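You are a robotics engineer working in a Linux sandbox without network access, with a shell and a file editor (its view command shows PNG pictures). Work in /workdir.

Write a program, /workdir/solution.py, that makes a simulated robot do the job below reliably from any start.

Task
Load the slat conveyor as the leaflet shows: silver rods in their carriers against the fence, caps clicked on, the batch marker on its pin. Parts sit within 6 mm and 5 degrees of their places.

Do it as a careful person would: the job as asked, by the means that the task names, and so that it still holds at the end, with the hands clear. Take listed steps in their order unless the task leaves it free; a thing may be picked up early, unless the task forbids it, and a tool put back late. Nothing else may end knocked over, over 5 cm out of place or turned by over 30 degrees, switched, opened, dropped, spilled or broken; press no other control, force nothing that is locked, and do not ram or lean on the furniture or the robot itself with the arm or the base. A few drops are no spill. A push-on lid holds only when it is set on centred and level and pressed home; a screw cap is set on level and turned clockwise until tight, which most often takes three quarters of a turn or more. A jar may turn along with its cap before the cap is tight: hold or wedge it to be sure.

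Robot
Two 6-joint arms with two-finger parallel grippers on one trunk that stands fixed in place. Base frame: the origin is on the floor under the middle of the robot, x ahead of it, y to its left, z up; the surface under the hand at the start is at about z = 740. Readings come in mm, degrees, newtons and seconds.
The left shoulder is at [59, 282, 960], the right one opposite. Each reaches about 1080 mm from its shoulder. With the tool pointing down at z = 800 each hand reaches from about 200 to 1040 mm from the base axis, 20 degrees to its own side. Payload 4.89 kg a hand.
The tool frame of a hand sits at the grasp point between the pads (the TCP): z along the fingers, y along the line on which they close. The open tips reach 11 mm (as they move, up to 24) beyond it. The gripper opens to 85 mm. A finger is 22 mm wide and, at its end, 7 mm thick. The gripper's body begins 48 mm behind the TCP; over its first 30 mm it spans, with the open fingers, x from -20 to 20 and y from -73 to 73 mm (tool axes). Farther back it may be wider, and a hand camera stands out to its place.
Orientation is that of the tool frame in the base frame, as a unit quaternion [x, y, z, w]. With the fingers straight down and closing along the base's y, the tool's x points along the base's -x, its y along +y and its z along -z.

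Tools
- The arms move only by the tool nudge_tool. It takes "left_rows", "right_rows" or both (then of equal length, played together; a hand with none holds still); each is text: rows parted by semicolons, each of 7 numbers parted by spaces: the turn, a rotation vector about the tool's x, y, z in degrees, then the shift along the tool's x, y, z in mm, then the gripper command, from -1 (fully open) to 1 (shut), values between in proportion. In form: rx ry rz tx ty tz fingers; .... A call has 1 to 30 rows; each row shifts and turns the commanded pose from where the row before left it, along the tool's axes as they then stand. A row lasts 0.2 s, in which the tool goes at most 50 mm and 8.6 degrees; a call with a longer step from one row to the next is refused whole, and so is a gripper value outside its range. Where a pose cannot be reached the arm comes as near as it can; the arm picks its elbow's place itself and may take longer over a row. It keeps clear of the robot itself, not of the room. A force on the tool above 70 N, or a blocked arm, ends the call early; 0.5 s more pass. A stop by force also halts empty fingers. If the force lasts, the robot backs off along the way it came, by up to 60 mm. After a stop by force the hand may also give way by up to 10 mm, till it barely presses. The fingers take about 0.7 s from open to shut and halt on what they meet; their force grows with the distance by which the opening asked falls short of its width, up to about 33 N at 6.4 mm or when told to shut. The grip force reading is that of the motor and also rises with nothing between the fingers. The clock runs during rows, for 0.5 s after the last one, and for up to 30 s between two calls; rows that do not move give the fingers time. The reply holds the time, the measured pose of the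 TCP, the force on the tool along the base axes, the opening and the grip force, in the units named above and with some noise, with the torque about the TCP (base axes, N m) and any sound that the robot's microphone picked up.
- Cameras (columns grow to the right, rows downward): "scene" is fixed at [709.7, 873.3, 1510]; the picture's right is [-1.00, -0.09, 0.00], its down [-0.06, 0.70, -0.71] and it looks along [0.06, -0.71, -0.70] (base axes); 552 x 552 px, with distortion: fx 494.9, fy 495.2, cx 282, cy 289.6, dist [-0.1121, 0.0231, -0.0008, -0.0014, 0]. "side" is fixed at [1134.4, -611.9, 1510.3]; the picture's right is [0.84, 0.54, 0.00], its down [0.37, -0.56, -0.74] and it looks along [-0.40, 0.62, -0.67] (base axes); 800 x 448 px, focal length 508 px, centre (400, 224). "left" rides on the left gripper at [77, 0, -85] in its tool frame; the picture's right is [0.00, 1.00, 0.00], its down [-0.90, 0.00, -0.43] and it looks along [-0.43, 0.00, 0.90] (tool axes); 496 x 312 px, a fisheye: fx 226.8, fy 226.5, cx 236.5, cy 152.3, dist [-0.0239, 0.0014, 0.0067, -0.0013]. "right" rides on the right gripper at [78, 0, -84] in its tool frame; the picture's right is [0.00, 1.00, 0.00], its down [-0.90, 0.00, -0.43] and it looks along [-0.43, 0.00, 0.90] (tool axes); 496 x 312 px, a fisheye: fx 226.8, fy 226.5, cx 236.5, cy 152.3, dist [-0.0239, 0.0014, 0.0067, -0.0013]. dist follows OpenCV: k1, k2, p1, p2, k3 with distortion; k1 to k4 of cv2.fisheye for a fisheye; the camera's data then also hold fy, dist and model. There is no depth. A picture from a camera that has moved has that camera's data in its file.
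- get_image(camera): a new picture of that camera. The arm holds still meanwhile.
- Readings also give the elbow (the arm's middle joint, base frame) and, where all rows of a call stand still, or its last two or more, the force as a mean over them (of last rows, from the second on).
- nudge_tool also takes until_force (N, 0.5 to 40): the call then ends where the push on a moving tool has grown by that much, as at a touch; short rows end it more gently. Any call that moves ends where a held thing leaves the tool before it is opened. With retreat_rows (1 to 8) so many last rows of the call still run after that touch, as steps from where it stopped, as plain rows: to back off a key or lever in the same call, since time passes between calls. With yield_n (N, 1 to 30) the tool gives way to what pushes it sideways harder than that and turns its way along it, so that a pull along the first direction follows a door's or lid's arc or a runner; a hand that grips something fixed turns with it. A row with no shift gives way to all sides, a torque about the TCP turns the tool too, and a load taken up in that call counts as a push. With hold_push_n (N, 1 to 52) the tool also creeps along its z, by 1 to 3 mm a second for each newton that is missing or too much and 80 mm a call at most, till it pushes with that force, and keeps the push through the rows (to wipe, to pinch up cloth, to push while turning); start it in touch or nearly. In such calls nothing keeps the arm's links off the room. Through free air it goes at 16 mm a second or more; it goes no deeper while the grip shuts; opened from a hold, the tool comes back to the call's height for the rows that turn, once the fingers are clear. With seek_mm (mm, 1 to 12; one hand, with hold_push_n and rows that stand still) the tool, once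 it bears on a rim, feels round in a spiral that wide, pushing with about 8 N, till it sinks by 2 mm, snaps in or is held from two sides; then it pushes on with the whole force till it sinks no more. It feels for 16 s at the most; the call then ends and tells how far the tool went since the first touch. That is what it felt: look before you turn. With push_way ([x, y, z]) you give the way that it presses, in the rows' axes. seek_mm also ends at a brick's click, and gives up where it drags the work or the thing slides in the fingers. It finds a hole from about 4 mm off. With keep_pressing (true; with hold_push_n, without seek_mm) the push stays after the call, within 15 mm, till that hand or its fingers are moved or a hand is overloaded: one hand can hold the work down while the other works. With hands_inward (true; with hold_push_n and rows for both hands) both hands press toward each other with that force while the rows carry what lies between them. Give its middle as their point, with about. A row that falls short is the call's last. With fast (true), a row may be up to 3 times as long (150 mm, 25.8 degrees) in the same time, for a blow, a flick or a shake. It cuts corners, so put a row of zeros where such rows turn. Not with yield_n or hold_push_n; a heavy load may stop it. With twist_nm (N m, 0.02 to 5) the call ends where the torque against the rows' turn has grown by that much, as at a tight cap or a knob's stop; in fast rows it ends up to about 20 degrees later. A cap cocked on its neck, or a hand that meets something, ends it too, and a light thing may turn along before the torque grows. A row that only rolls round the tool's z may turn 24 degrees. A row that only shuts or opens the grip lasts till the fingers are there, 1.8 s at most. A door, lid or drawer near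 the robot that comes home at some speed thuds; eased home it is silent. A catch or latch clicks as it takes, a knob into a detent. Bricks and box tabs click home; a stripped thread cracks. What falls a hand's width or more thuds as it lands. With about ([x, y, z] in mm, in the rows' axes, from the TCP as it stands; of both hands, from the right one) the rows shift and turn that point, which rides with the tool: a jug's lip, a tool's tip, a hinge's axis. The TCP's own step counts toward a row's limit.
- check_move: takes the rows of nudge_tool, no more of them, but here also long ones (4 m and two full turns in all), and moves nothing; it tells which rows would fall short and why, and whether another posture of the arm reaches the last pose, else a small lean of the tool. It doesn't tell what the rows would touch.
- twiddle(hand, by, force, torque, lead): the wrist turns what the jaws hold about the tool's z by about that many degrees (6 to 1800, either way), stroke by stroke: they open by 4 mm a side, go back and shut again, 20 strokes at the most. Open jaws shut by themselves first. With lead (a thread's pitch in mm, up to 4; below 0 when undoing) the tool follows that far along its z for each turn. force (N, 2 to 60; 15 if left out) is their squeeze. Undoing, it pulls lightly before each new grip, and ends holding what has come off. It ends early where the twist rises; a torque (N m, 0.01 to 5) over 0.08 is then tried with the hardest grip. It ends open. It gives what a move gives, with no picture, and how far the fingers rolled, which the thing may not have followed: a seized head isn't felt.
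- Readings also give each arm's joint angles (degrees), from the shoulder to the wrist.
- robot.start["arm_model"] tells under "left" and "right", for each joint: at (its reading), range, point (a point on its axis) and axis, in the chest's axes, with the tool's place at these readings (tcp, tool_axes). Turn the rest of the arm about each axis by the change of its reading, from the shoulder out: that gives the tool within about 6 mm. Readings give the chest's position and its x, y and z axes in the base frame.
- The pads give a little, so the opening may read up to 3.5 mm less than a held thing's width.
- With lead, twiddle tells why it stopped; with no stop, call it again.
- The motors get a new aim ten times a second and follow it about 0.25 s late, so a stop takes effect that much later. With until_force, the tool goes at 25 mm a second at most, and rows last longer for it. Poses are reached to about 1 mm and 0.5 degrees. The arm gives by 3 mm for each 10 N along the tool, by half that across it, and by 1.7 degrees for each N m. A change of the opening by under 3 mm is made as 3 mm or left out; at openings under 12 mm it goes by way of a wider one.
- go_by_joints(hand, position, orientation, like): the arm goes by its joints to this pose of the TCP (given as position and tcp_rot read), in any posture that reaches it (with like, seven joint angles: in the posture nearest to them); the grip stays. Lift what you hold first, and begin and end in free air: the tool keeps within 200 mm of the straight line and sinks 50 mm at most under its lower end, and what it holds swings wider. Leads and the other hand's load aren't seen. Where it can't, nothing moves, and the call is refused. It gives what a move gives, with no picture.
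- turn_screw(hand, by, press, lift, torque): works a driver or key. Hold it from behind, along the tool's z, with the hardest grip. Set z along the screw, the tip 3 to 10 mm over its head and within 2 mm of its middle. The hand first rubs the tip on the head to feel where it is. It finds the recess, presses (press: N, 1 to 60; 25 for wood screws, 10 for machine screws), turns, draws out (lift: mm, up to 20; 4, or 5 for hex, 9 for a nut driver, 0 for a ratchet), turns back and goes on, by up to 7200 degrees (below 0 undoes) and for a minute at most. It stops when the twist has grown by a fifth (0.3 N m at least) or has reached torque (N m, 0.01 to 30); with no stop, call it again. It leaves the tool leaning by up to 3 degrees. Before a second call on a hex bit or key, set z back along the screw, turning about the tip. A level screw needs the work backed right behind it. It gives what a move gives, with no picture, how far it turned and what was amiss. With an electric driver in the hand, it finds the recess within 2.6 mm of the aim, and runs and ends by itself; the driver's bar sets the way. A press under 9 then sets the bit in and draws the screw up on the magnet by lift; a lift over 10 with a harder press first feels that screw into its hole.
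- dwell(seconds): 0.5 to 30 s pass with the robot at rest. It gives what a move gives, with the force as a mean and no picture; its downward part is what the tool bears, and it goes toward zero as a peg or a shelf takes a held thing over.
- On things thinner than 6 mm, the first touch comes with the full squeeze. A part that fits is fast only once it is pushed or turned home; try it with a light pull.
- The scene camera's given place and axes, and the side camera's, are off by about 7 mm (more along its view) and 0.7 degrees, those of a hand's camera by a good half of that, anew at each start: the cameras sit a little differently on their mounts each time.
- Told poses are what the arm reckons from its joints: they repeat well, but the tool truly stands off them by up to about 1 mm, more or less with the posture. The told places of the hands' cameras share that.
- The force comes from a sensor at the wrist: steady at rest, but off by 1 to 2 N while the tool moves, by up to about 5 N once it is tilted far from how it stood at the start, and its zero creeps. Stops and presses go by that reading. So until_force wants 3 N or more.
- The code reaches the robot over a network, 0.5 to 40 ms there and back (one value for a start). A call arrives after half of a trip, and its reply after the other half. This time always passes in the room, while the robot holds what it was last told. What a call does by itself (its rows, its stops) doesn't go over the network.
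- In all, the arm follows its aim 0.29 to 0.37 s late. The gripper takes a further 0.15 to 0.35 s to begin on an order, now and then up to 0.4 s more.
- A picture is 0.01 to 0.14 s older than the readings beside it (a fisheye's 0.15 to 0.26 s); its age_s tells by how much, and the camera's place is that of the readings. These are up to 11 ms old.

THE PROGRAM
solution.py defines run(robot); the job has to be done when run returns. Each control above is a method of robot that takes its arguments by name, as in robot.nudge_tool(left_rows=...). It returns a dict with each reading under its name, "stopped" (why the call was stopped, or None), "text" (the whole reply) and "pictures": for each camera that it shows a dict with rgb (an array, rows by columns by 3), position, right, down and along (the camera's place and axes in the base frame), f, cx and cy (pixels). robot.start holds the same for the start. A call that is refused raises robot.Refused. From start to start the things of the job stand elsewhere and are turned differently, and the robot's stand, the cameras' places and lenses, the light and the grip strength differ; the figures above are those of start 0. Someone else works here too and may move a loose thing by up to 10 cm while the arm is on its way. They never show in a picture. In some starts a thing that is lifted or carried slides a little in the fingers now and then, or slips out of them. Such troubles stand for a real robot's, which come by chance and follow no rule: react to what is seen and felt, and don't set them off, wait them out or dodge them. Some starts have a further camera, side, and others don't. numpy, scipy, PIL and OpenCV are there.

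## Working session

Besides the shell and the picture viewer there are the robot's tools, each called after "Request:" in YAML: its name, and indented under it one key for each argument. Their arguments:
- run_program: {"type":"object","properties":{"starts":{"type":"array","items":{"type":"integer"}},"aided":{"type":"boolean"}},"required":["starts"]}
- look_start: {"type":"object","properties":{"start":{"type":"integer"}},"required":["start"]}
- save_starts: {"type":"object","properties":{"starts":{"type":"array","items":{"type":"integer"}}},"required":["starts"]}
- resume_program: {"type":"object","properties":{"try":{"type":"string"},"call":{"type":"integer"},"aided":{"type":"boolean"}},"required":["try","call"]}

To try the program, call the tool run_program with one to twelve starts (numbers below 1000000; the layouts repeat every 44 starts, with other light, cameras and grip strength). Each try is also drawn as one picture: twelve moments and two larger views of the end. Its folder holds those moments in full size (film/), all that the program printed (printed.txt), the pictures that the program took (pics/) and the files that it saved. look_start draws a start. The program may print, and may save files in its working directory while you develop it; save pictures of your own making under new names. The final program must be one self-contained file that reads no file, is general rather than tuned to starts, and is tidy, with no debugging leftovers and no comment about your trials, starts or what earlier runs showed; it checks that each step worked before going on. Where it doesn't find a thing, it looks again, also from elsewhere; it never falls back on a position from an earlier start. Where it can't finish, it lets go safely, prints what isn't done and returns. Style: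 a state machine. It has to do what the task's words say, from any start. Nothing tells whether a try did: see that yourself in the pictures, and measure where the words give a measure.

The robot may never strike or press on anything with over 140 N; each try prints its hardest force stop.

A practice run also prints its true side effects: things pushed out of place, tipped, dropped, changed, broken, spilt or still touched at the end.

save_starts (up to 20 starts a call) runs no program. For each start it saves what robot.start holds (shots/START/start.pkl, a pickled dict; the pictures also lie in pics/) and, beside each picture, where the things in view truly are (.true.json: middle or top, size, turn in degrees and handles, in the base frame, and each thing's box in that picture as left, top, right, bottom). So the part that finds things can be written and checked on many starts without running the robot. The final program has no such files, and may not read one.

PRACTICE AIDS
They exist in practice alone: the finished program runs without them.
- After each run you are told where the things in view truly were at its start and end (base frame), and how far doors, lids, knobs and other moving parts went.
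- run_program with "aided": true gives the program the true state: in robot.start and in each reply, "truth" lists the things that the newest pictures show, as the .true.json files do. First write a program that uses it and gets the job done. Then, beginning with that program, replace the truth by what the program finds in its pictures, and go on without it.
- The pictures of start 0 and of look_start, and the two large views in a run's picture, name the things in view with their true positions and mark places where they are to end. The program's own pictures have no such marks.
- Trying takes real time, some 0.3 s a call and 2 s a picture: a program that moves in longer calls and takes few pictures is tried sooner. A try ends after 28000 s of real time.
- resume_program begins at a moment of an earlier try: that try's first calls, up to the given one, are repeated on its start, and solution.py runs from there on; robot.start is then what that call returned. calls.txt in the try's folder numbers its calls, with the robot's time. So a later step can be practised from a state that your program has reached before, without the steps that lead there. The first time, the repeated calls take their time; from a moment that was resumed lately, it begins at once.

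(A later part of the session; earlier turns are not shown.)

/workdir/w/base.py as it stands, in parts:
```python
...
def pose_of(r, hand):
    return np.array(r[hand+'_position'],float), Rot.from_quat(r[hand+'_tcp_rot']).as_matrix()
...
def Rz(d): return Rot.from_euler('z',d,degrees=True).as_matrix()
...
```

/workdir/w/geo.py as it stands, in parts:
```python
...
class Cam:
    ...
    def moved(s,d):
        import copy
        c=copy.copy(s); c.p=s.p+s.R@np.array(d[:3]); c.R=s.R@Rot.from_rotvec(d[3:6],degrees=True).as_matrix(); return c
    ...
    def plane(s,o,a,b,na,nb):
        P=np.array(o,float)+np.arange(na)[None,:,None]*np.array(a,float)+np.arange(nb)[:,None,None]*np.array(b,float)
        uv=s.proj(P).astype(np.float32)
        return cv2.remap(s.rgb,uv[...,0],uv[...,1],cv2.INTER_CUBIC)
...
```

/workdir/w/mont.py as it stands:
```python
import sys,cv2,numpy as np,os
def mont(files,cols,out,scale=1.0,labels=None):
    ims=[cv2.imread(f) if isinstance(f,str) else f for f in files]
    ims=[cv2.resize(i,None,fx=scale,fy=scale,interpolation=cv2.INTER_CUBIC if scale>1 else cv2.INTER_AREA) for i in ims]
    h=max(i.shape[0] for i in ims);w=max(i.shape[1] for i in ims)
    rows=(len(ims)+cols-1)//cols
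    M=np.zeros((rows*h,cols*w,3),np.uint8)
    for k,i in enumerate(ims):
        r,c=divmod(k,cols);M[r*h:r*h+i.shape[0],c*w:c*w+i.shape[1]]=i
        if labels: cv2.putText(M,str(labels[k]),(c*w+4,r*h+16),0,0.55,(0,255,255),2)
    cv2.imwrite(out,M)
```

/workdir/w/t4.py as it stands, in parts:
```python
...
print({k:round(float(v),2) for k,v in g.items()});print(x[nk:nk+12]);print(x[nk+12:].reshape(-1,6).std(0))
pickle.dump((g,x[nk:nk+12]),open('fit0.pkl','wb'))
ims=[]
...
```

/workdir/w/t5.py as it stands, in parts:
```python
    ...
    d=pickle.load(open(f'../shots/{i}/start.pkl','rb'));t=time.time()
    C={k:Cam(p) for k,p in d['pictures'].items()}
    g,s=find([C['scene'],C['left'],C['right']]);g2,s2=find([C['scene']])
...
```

```bash
cd /workdir/w; cat > t6.py <<'E'
from geo import *
from mont import *
S=pickle.load(open('../runs/007_start0/shots.pkl','rb'))
d=pickle.load(open('fit0.pkl','rb'))[1]
ims=[]
for n,c,r,last in S:
    if c!='right' or n in('front0','front60','front34'):continue
    C=Cam(r['pictures'][c]).moved(d[6:]);p,R=pose_of(last,'left');s=.4
    a=R[:,0] if 'side' in n else R[:,1]
    im=C.plane(p-120*a-R[:,2]*280,a*s,R[:,2]*s,600,800)[:,:,::-1].copy()
    im=(255*(im/255.)**.55).astype(np.uint8)
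    for x in range(0,600,50):
        cv2.putText(im,str(int(x*s-120)),(x,790),0,.45,(0,255,255))
        for y in range(0,800,50): cv2.circle(im,(x,y),1,(0,255,255),-1)
    for y in range(0,800,50): cv2.putText(im,str(int(y*s-280)),(0,y+4),0,.45,(0,255,255))
    ims.append(im)
ims.append(S[-2][2]['pictures']['scene']['rgb'][:,:,::-1].copy())
mont(ims,3,'m1.png')
E
python3 t6.py
```

```text
(no output)
```

View /workdir/w/m1.png

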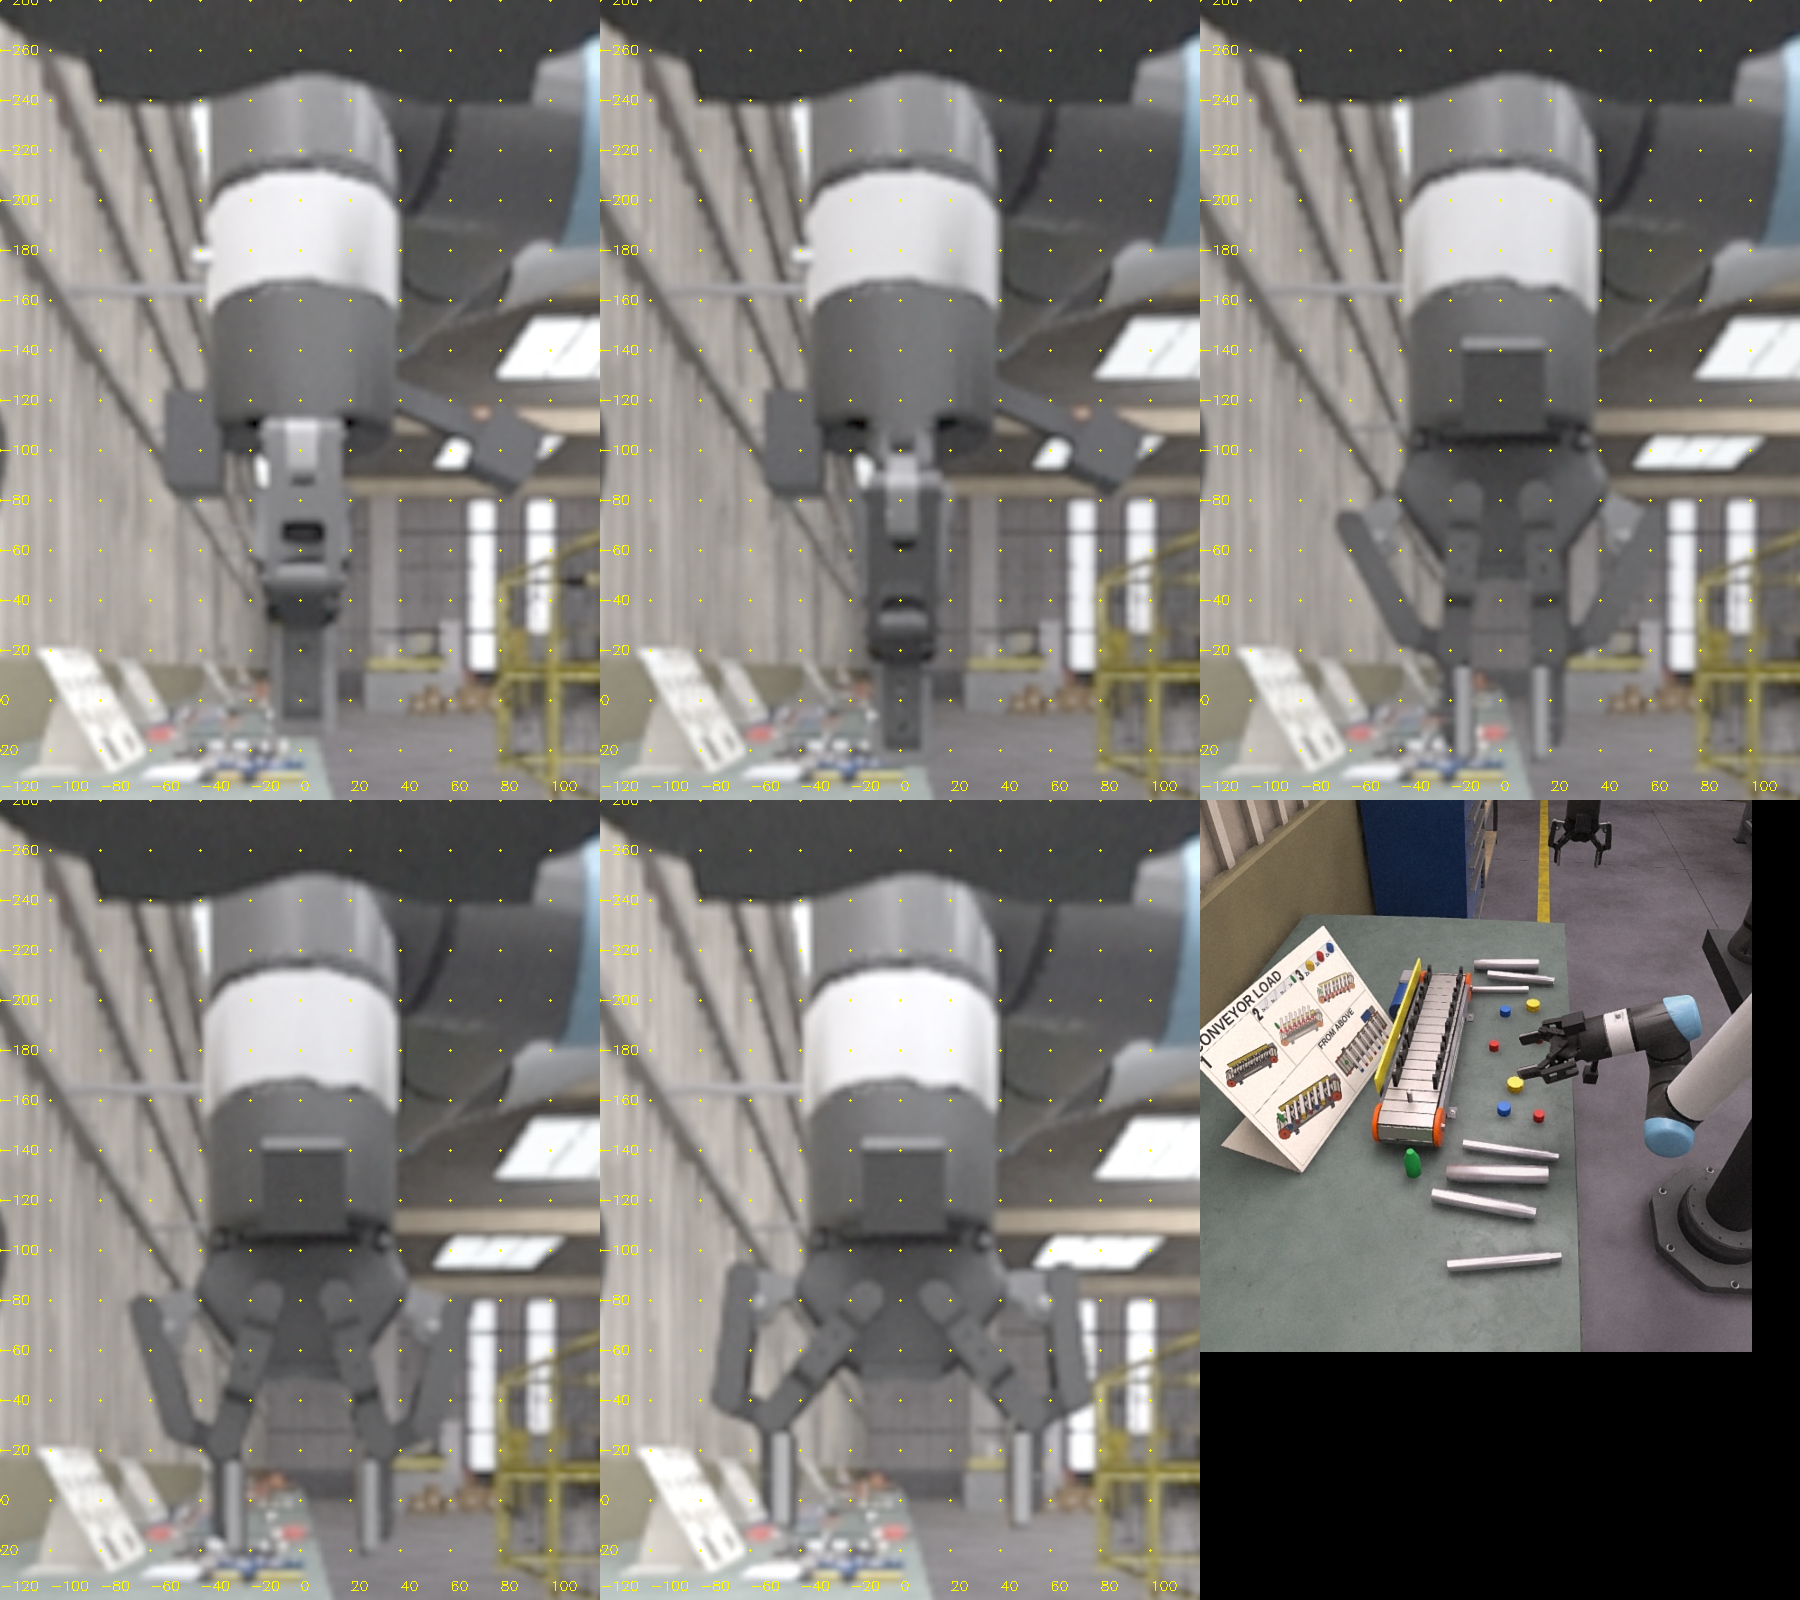

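```bash
cd /workdir/w; cat > t7.py <<'E'
from geo import *
from mont import *
np.set_printoptions(precision=2,suppress=True,linewidth=200)
S=pickle.load(open('../runs/005_start0/shots.pkl','rb'))
for n,c,r,last in S[::2]:
    if c!='left':continue
    C=Cam(r['pictures'][c]);p,R=pose_of(last,c)
    print(n,R.T@(C.p-p),Rot.from_matrix(R.T@C.R).as_euler('xyz',degrees=True))
g,d=pickle.load(open('fit0.pkl','rb'))
S4=pickle.load(open('../runs/004_start0/shots.pkl','rb'))
C={n:Cam(r['pictures'][c]).moved(d[:6] if c=='left' else d[6:]) for n,c,r in S4}
C.update({n:Cam(r['pictures'][c]).moved(d[:6]) for n,c,r,l in S if c=='left'})
def card(c,o,w,h,s=.2,z0=0):
    o=np.array(o,float);v=o-c.p;a=np.cross(v,[0,0,1]);a/=np.linalg.norm(a)
    im=c.plane(o-a*w/2+[0,0,h],a*s,[0,0,-s],int(w/s),int((h+10)/s))[:,:,::-1].copy()
    for x in range(0,im.shape[1],25):
        for y in range(0,im.shape[0],25): cv2.circle(im,(x,y),1,(0,255,255),-1)
    cv2.line(im,(im.shape[1]//2,0),(im.shape[1]//2,im.shape[0]),(0,0,255))
    return im
O=np.array([g['x'],g['y'],740])
ims=[card(C[n],O+[0,203,75.2],60,70) for n in['f0','m0','r3','mk_over','r1','mk_done']]
ims+=[card(C[n],[889,360,740],60,70) for n in['f0','m0','r3','mk_pre','r1','r4']]
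mont(ims,6,'m1.png')
S6=pickle.load(open('../runs/006_start0/shots.pkl','rb'))
S3=pickle.load(open('../runs/003_start0/shots.pkl','rb'))
ims=[]
def rod(c,ctr,yaw,s=.25):
    a=Rz(yaw+90)@[1,0,0];b=np.cross([0,0,1],a)
    im=c.plane(np.array(ctr)-a*110+b*30,a*s,-b*s,int(220/s),int(60/s))[:,:,::-1].copy()
    for x in range(0,im.shape[1],40):
        for y in range(0,im.shape[0],20): cv2.circle(im,(x,y),1,(0,255,255),-1)
    return im
for n,ctr,yaw in[('Rp',[720,-284,752],-95),('Rp',[764,-344,756],95),('Rp',[788,-225,750],95),('Rp2',[720,-284,752],-95),('Rp2',[764,-344,756],95),('Rp2',[788,-225,750],95),('p4',[715,302,750],-95),('p4',[736,360,756],94),('p4',[754,423,752],-97),('r3',[715,302,750],-95)]:
    ims.append(rod(C[n],ctr,yaw))
for n,c,r,l in S6[-2:]: ims.append(rod(Cam(r['pictures'][c]).moved(d[:6]),O+[-32,87,101.3],-90))
mont(ims,2,'m2.png')
E
python3 t7.py
```

```text
rod_pre [ 76.1    0.44 -83.87] [-25.44   0.06  90.  ]
rod_over [ 76.18   0.32 -83.87] [-25.46  -0.07  89.94]
cap_over [ 76.1    0.47 -84.33] [-25.48  -0.07  89.96]
cap_up [ 76.12   0.47 -84.11] [-25.47  -0.07  89.97]
cap_0 [ 77.27   0.89 -83.62] [-25.56   0.08  90.05]
cap_12 [ 76.98   0.45 -83.76] [-25.43  -0.09  90.01]
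cap_24 [ 77.08   0.85 -83.73] [-25.38  -0.05  89.97]
mk_pre [ 76.32   0.51 -83.98] [-25.45  -0.    89.96]
mk_down [ 76.43   0.56 -83.68] [-25.47  -0.01  89.88]
```

View /workdir/w/m1.png

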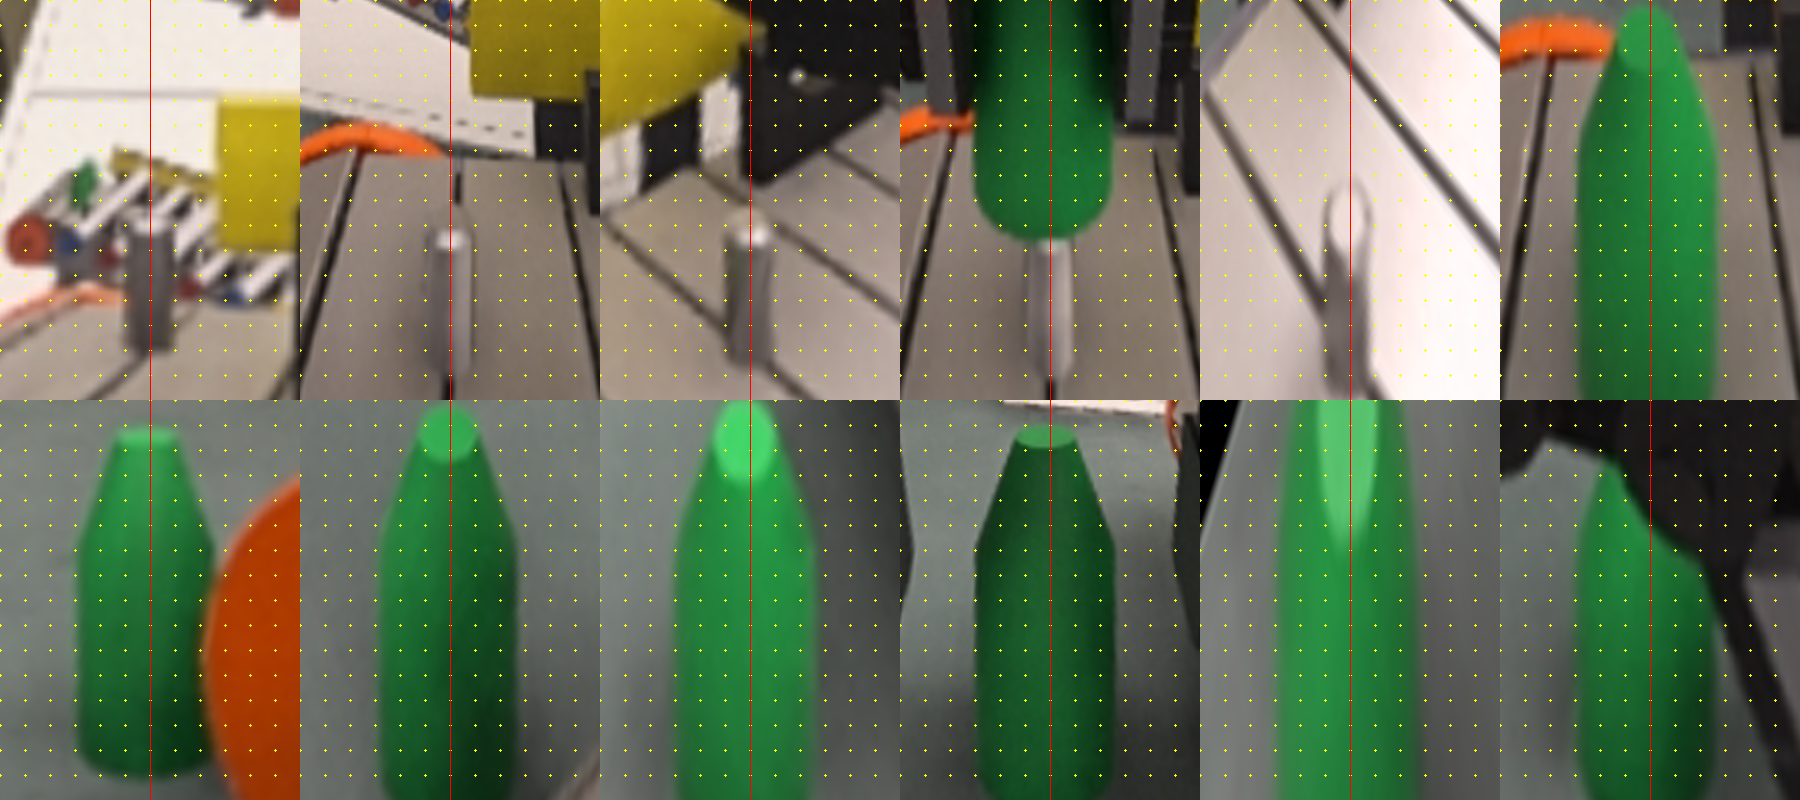

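View /workdir/w/m2.png

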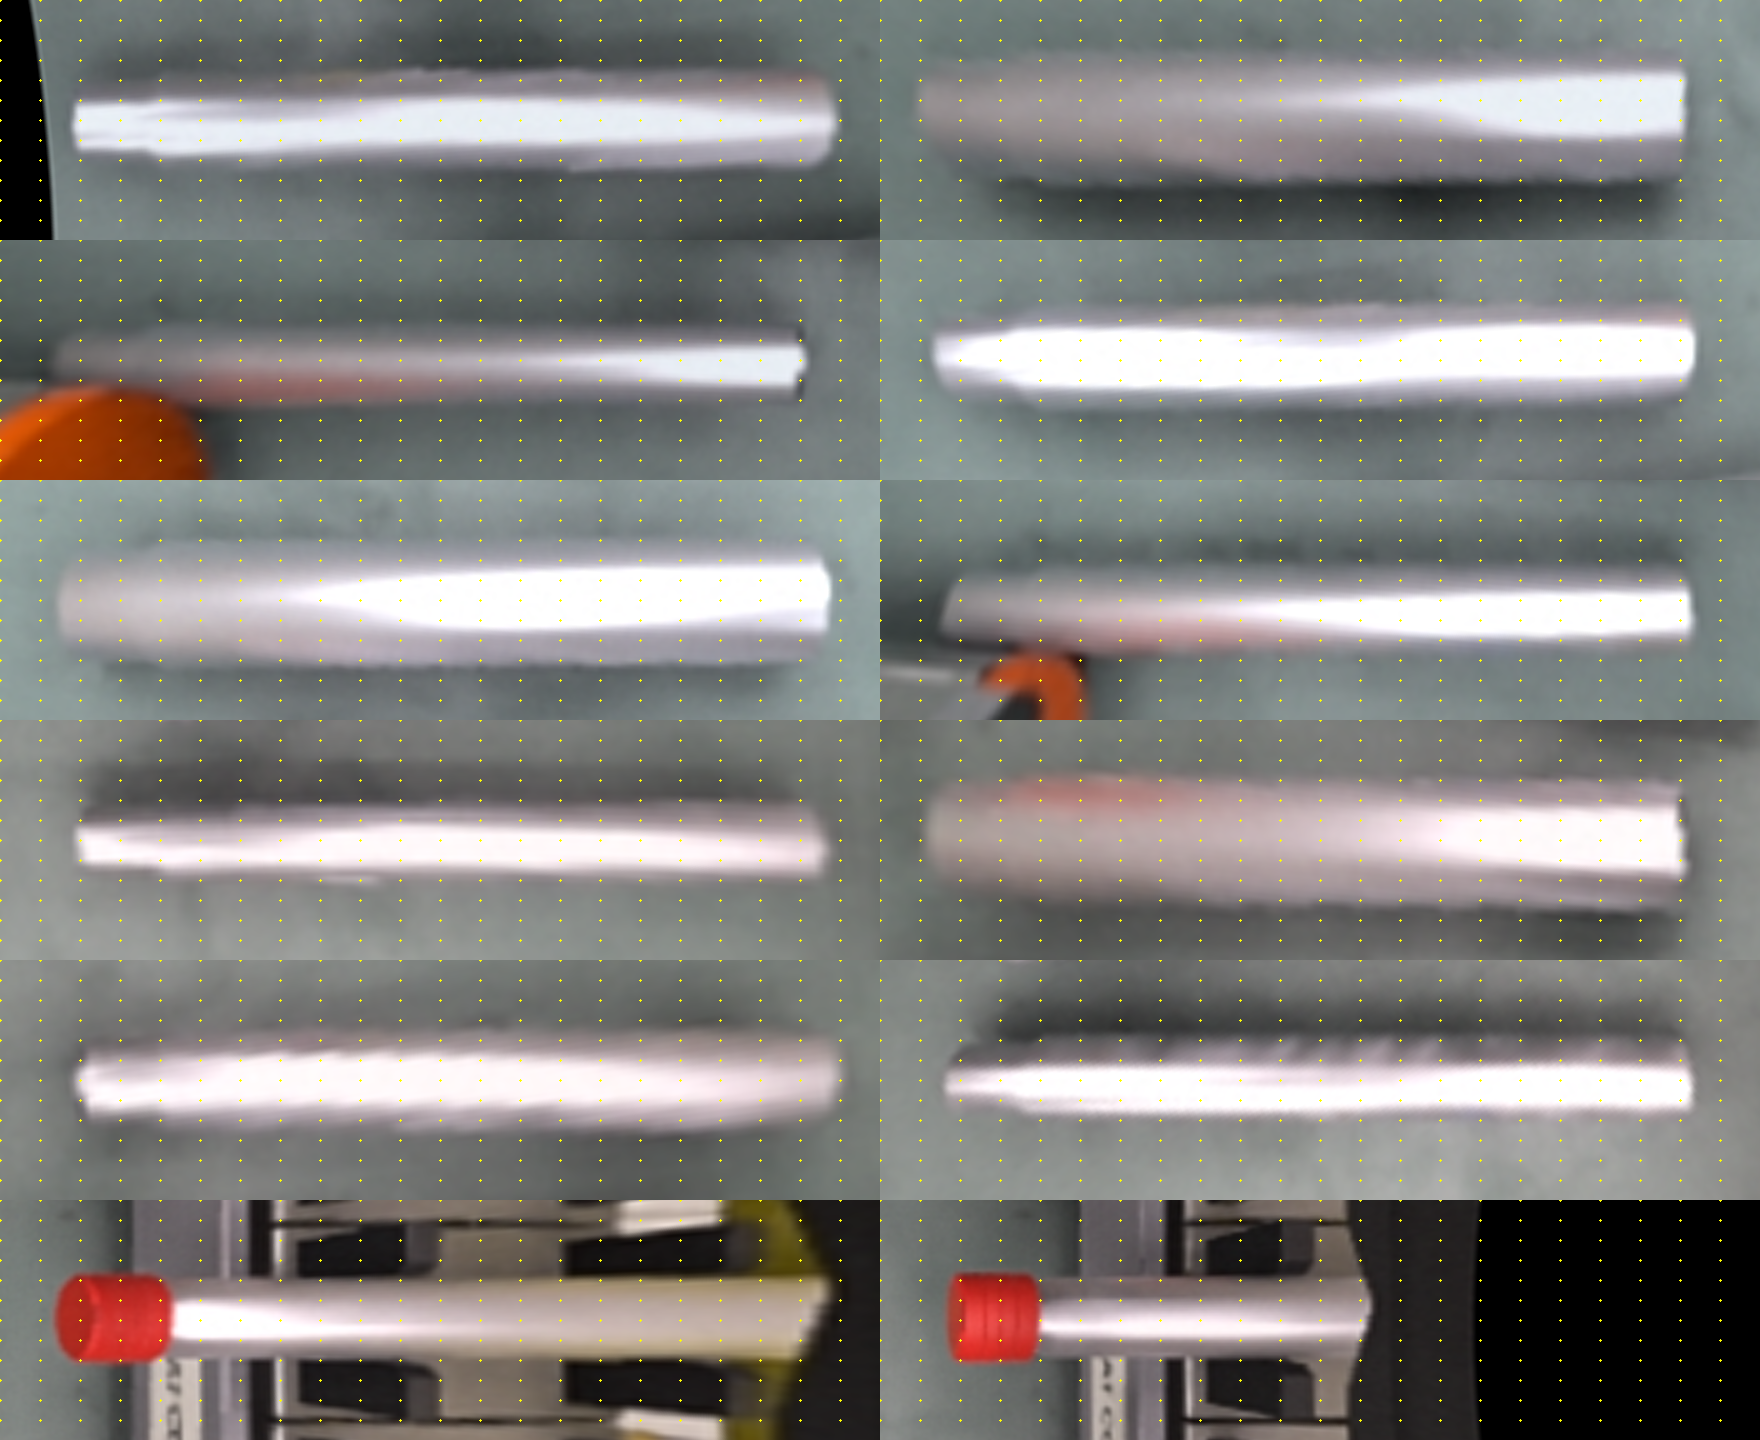

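```bash
cd /workdir && ls -la . w runs && cat w/base.py w/base2.py w/geo.py
```

```text
.:
total 36
drwxr-xr-x  7 agent agent 4096 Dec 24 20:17 .
drwxr-xr-x 22 root  root  4096 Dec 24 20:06 ..
drwxr-xr-x  2 agent agent 4096 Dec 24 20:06 pics
drwxr-xr-x  8 agent agent 4096 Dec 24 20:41 runs
drwxr-xr-x 22 agent agent 4096 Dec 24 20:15 shots
-rw-r--r--  1 agent agent 4293 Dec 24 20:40 solution.py
drwxr-xr-x  3 agent agent 4096 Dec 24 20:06 start0
drwxr-xr-x  2 agent agent 4096 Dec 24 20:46 w

runs:
total 32
drwxr-xr-x 8 agent agent 4096 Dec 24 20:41 .
drwxr-xr-x 7 agent agent 4096 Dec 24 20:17 ..
drwxr-xr-x 3 agent agent 4096 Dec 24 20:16 002_start1
drwxr-xr-x 4 agent agent 4096 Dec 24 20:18 003_start0
drwxr-xr-x 4 agent agent 4096 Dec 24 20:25 004_start0
drwxr-xr-x 4 agent agent 4096 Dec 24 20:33 005_start0
drwxr-xr-x 4 agent agent 4096 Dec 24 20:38 006_start0
drwxr-xr-x 4 agent agent 4096 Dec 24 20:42 007_start0

w:
total 3008
drwxr-xr-x 2 agent agent    4096 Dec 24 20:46 .
drwxr-xr-x 7 agent agent    4096 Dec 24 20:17 ..
-rw-r--r-- 1 agent agent    1975 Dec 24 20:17 base.py
-rw-r--r-- 1 agent agent    1704 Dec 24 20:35 base2.py
-rw-r--r-- 1 agent agent     608 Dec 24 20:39 conv.npy
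-rw-r--r-- 1 agent agent     224 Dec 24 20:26 d0.npy
-rw-r--r-- 1 agent agent    1047 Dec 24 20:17 ex1.py
-rw-r--r-- 1 agent agent    2035 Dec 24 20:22 ex2.py
-rw-r--r-- 1 agent agent    2912 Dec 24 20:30 ex3.py
-rw-r--r-- 1 agent agent    1442 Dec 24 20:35 ex4.py
-rw-r--r-- 1 agent agent     614 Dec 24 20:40 ex5.py
-rw-r--r-- 1 agent agent     988 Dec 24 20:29 fit0.pkl
-rw-r--r-- 1 agent agent    3582 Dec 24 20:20 geo.py
-rw-r--r-- 1 agent agent 1423452 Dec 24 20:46 m1.png
-rw-r--r-- 1 agent agent 1559442 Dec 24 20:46 m2.png
-rw-r--r-- 1 agent agent     617 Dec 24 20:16 mont.py
-rw-r--r-- 1 agent agent     373 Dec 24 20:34 sh.py
-rw-r--r-- 1 agent agent    1723 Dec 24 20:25 t1.py
-rw-r--r-- 1 agent agent     625 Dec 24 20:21 t2.py
-rw-r--r-- 1 agent agent     840 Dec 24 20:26 t3.py
-rw-r--r-- 1 agent agent    7603 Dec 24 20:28 t4.py
-rw-r--r-- 1 agent agent    2358 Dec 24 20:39 t5.py
-rw-r--r-- 1 agent agent     822 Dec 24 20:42 t6.py
-rw-r--r-- 1 agent agent    2051 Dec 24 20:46 t7.py
import numpy as np, cv2, pickle, os
from scipy.spatial.transform import Rotation as Rot

def pose_of(r, hand):
    return np.array(r[hand+'_position'],float), Rot.from_quat(r[hand+'_tcp_rot']).as_matrix()
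DOWN=np.diag([-1.,1.,-1.])
def Rz(d): return Rot.from_euler('z',d,degrees=True).as_matrix()
def Ry(d): return Rot.from_euler('y',d,degrees=True).as_matrix()
def Rx(d): return Rot.from_euler('x',d,degrees=True).as_matrix()
def rows_to(p0,R0,p1,R1,g,step=45.,turn=8.):
    rv=Rot.from_matrix(R0.T@R1).as_rotvec(degrees=True)
    n=max(1,int(np.ceil(max(np.linalg.norm(p1-p0)/step,np.linalg.norm(rv)/turn))))
    out=[];R=R0
    for i in range(n):
        out.append([*(rv/n),*(R.T@(p1-p0)/n),g])
        R=R@Rot.from_rotvec(rv/n,degrees=True).as_matrix()
    return out
def txt(rows): return '; '.join(' '.join('%.3f'%v for v in r) for r in rows)
class Bot:
    def __init__(s,robot):
        s.r=robot; s.last=robot.start; s.g={'left':-1,'right':-1}; s.shots=[]
    def pose(s,h): return pose_of(s.last,h)
    def call(s,h,rows,**kw):
        s.last=s.r.nudge_tool(**{h+'_rows':txt(rows)},**kw); return s.last
    def go(s,h,p,R,step=45.,turn=8.,**kw):
        p0,R0=s.pose(h)
        rows=rows_to(p0,R0,np.array(p,float),R,s.g[h],step,turn)
        while rows:
            r=s.call(h,rows[:30],**kw); rows=rows[30:]
            if r['stopped']: break
        p2,R2=s.pose(h)
        print('go',h,np.round(p,1),'err',np.round(p2-p,1),np.round(Rot.from_matrix(R2@R.T).as_rotvec(degrees=True),2),r['stopped'],r[h+'_force'],r[h+'_width'],'t',r['time'],list(r.get('pictures',{})))
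        return r
    def grip(s,h,g):
        s.g[h]=g
        r=s.call(h,[[0,0,0,0,0,0,g]]); print('grip',g,r[h+'_width'],r[h+'_gripper_force'],r['time']); return r
    def shot(s,c,name=None):
        r=s.r.get_image(camera=c); s.shots.append((name,c,r)); 
        if 'left_position' in r: s.last=r
        return r['pictures'][c]
    def save(s): pickle.dump(s.shots,open('shots.pkl','wb'))
class Bot2:
    def __init__(s,robot):
        s.r=robot; s.last=robot.start; s.g={'left':-1,'right':-1}; s.shots=[]
        s.cmd={h:pose_of(robot.start,h) for h in s.g}
    def pose(s,h): return pose_of(s.last,h)
    def call(s,h,rows,**kw):
        s.last=s.r.nudge_tool(**{h+'_rows':txt(rows)},**kw); return s.last
    def go(s,h,p,R=None,step=45.,turn=8.,wait=0,show=False,**kw):
        p0,R0=s.cmd[h]; p=np.array(p,float); R=R0 if R is None else R
        rows=rows_to(p0,R0,p,R,s.g[h],step,turn)+[[0]*6+[s.g[h]]]*wait
        s.cmd[h]=(p,R)
        while rows:
            r=s.call(h,rows[:30],**kw); rows=rows[30:]
            if r['stopped']: s.cmd[h]=s.pose(h); break
        p2,R2=s.pose(h)
        if np.linalg.norm(p2-p)>25: s.cmd[h]=s.pose(h)
        print('go',h,np.round(p,1),'err',np.round(p2-p,1),np.round(Rot.from_matrix(R2@R.T).as_rotvec(degrees=True),2),r['stopped'],r[h+'_force'],r[h+'_ft_torque'],r[h+'_width'],'t',r['time'],s.extra(r))
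        return r
    def extra(s,r):
        return {k:v for k,v in r.items() if not k.startswith(('left_','right_','chest','left joints','right joints')) and k not in('time','text','stopped','pictures','truth')}
    def grip(s,h,w):
        s.g[h]=g=1-2*w/85
        r=s.call(h,[[0,0,0,0,0,0,g]]); print('grip',w,r[h+'_width'],r[h+'_gripper_force'],r[h+'_force'],r['time'],s.extra(r)); return r
    def shot(s,c,name=None):
        r=s.r.get_image(camera=c); s.shots.append((name,c,r,s.last)); 
        return r
    def save(s): pickle.dump(s.shots,open('shots.pkl','wb'))
def tr(r,name,near):
    t=[x for x in r['truth'] if name in x['name']]
    t=min(t,key=lambda x:np.linalg.norm(np.array(x['centre'])-near)) if t else None
    return t
import numpy as np, cv2, pickle, json
from scipy.spatial.transform import Rotation as Rot
from scipy.optimize import least_squares
from base import *
class Cam:
    def __init__(s,p):
        s.p=np.array(p['position'],float)
        R=np.array([p['right'],p['down'],p['along']],float).T
        u,_,vt=np.linalg.svd(R); s.R=u@vt
        s.fx=p['f'];s.fy=p.get('fy',p['f']);s.cx=p['cx'];s.cy=p['cy']
        s.dist=np.array(p.get('dist',[0,0,0,0,0]),float);s.model=p.get('model','radial');s.rgb=p.get('rgb')
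    def moved(s,d):
        import copy
        c=copy.copy(s); c.p=s.p+s.R@np.array(d[:3]); c.R=s.R@Rot.from_rotvec(d[3:6],degrees=True).as_matrix(); return c
    def proj(s,P):
        Q=(np.asarray(P,float)-s.p)@s.R
        x,y,z=Q[...,0],Q[...,1],Q[...,2]
        k=s.dist
        if s.model=='fisheye':
            r=np.hypot(x,y)+1e-12;t=np.arctan2(r,z);t2=t*t
            d=t*(1+t2*(k[0]+t2*(k[1]+t2*(k[2]+t2*k[3]))))/r
            u,v=x*d,y*d
        else:
            x=x/z;y=y/z;r2=x*x+y*y;d=1+r2*(k[0]+r2*(k[1]+r2*k[4]))
            u=x*d+2*k[2]*x*y+k[3]*(r2+2*x*x);v=y*d+k[2]*(r2+2*y*y)+2*k[3]*x*y
        return np.stack([s.fx*u+s.cx,s.fy*v+s.cy],-1)
    def ray(s,uv):
        uv=np.asarray(uv,float);u=(uv[...,0]-s.cx)/s.fx;v=(uv[...,1]-s.cy)/s.fy;k=s.dist
        if s.model=='fisheye':
            rd=np.hypot(u,v)+1e-12;t=rd.copy()
            for _ in range(8):
                t2=t*t;t=rd/(1+t2*(k[0]+t2*(k[1]+t2*(k[2]+t2*k[3]))))
            d=np.stack([u/rd*np.sin(t),v/rd*np.sin(t),np.cos(t)],-1)
        else:
            x,y=u.copy(),v.copy()
            for _ in range(10):
                r2=x*x+y*y;d=1+r2*(k[0]+r2*(k[1]+r2*k[4]))
                x,y=(u-2*k[2]*x*y-k[3]*(r2+2*x*x))/d,(v-k[2]*(r2+2*y*y)-2*k[3]*x*y)/d
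            d=np.stack([x,y,np.ones_like(x)],-1);d/=np.linalg.norm(d,axis=-1,keepdims=True)
        return d@s.R.T
    def onz(s,uv,z):
        d=s.ray(uv);return s.p+d*((z-s.p[2])/d[...,2])[...,None]
    def plane(s,o,a,b,na,nb):
        P=np.array(o,float)+np.arange(na)[None,:,None]*np.array(a,float)+np.arange(nb)[:,None,None]*np.array(b,float)
        uv=s.proj(P).astype(np.float32)
        return cv2.remap(s.rgb,uv[...,0],uv[...,1],cv2.INTER_CUBIC)
def tri(cams,uvs):
    A=np.zeros((3,3));b=np.zeros(3)
    for c,uv in zip(cams,uvs):
        d=c.ray(uv);M=np.eye(3)-np.outer(d,d);A+=M;b+=M@c.p
    return np.linalg.solve(A,b)
class Kin:
    def __init__(s,start,hand):
        m=start['arm_model'][hand];idx=[0,1,3,4,5,6];s.idx=idx
        C=np.array(start['chest axes']).T;c=np.array(start['chest position'])
        s.q0=np.array(m['at'])[idx];s.lim=np.array(m['range'])[idx]
        s.pt=np.array(m['point'])[idx]@C.T+c;s.ax=np.array(m['axis'])[idx]@C.T;s.ax/=np.linalg.norm(s.ax,axis=1)[:,None]
        s.tcp=C@np.array(m['tcp'])+c;s.R0=C@np.array(m['tool_axes']).T
    def fk(s,q):
        R=np.eye(3);t=np.zeros(3);pts=[];axs=[]
        for i in range(6):
            pts.append(R@s.pt[i]+t);axs.append(R@s.ax[i])
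            Ri=cv2.Rodrigues(s.ax[i]*np.radians(q[i]-s.q0[i]))[0]
            t=t+R@(s.pt[i]-Ri@s.pt[i]);R=R@Ri
        return R@s.tcp+t,R@s.R0,np.array(pts),np.array(axs)
    def ik(s,p,R,q,it=30):
        q=np.array(q,float)
        for _ in range(it):
            p0,R0,pts,axs=s.fk(q)
            e=np.r_[p-p0,200*cv2.Rodrigues(R@R0.T)[0].ravel()]
            if np.linalg.norm(e)<.3: return q,True
            J=np.vstack([np.cross(axs,p0-pts).T,200*axs.T])
            dq=np.degrees(np.linalg.solve(J.T@J+25*np.eye(6),J.T@e))
            q+=dq*min(1,15/np.abs(dq).max())
        return q,False
```

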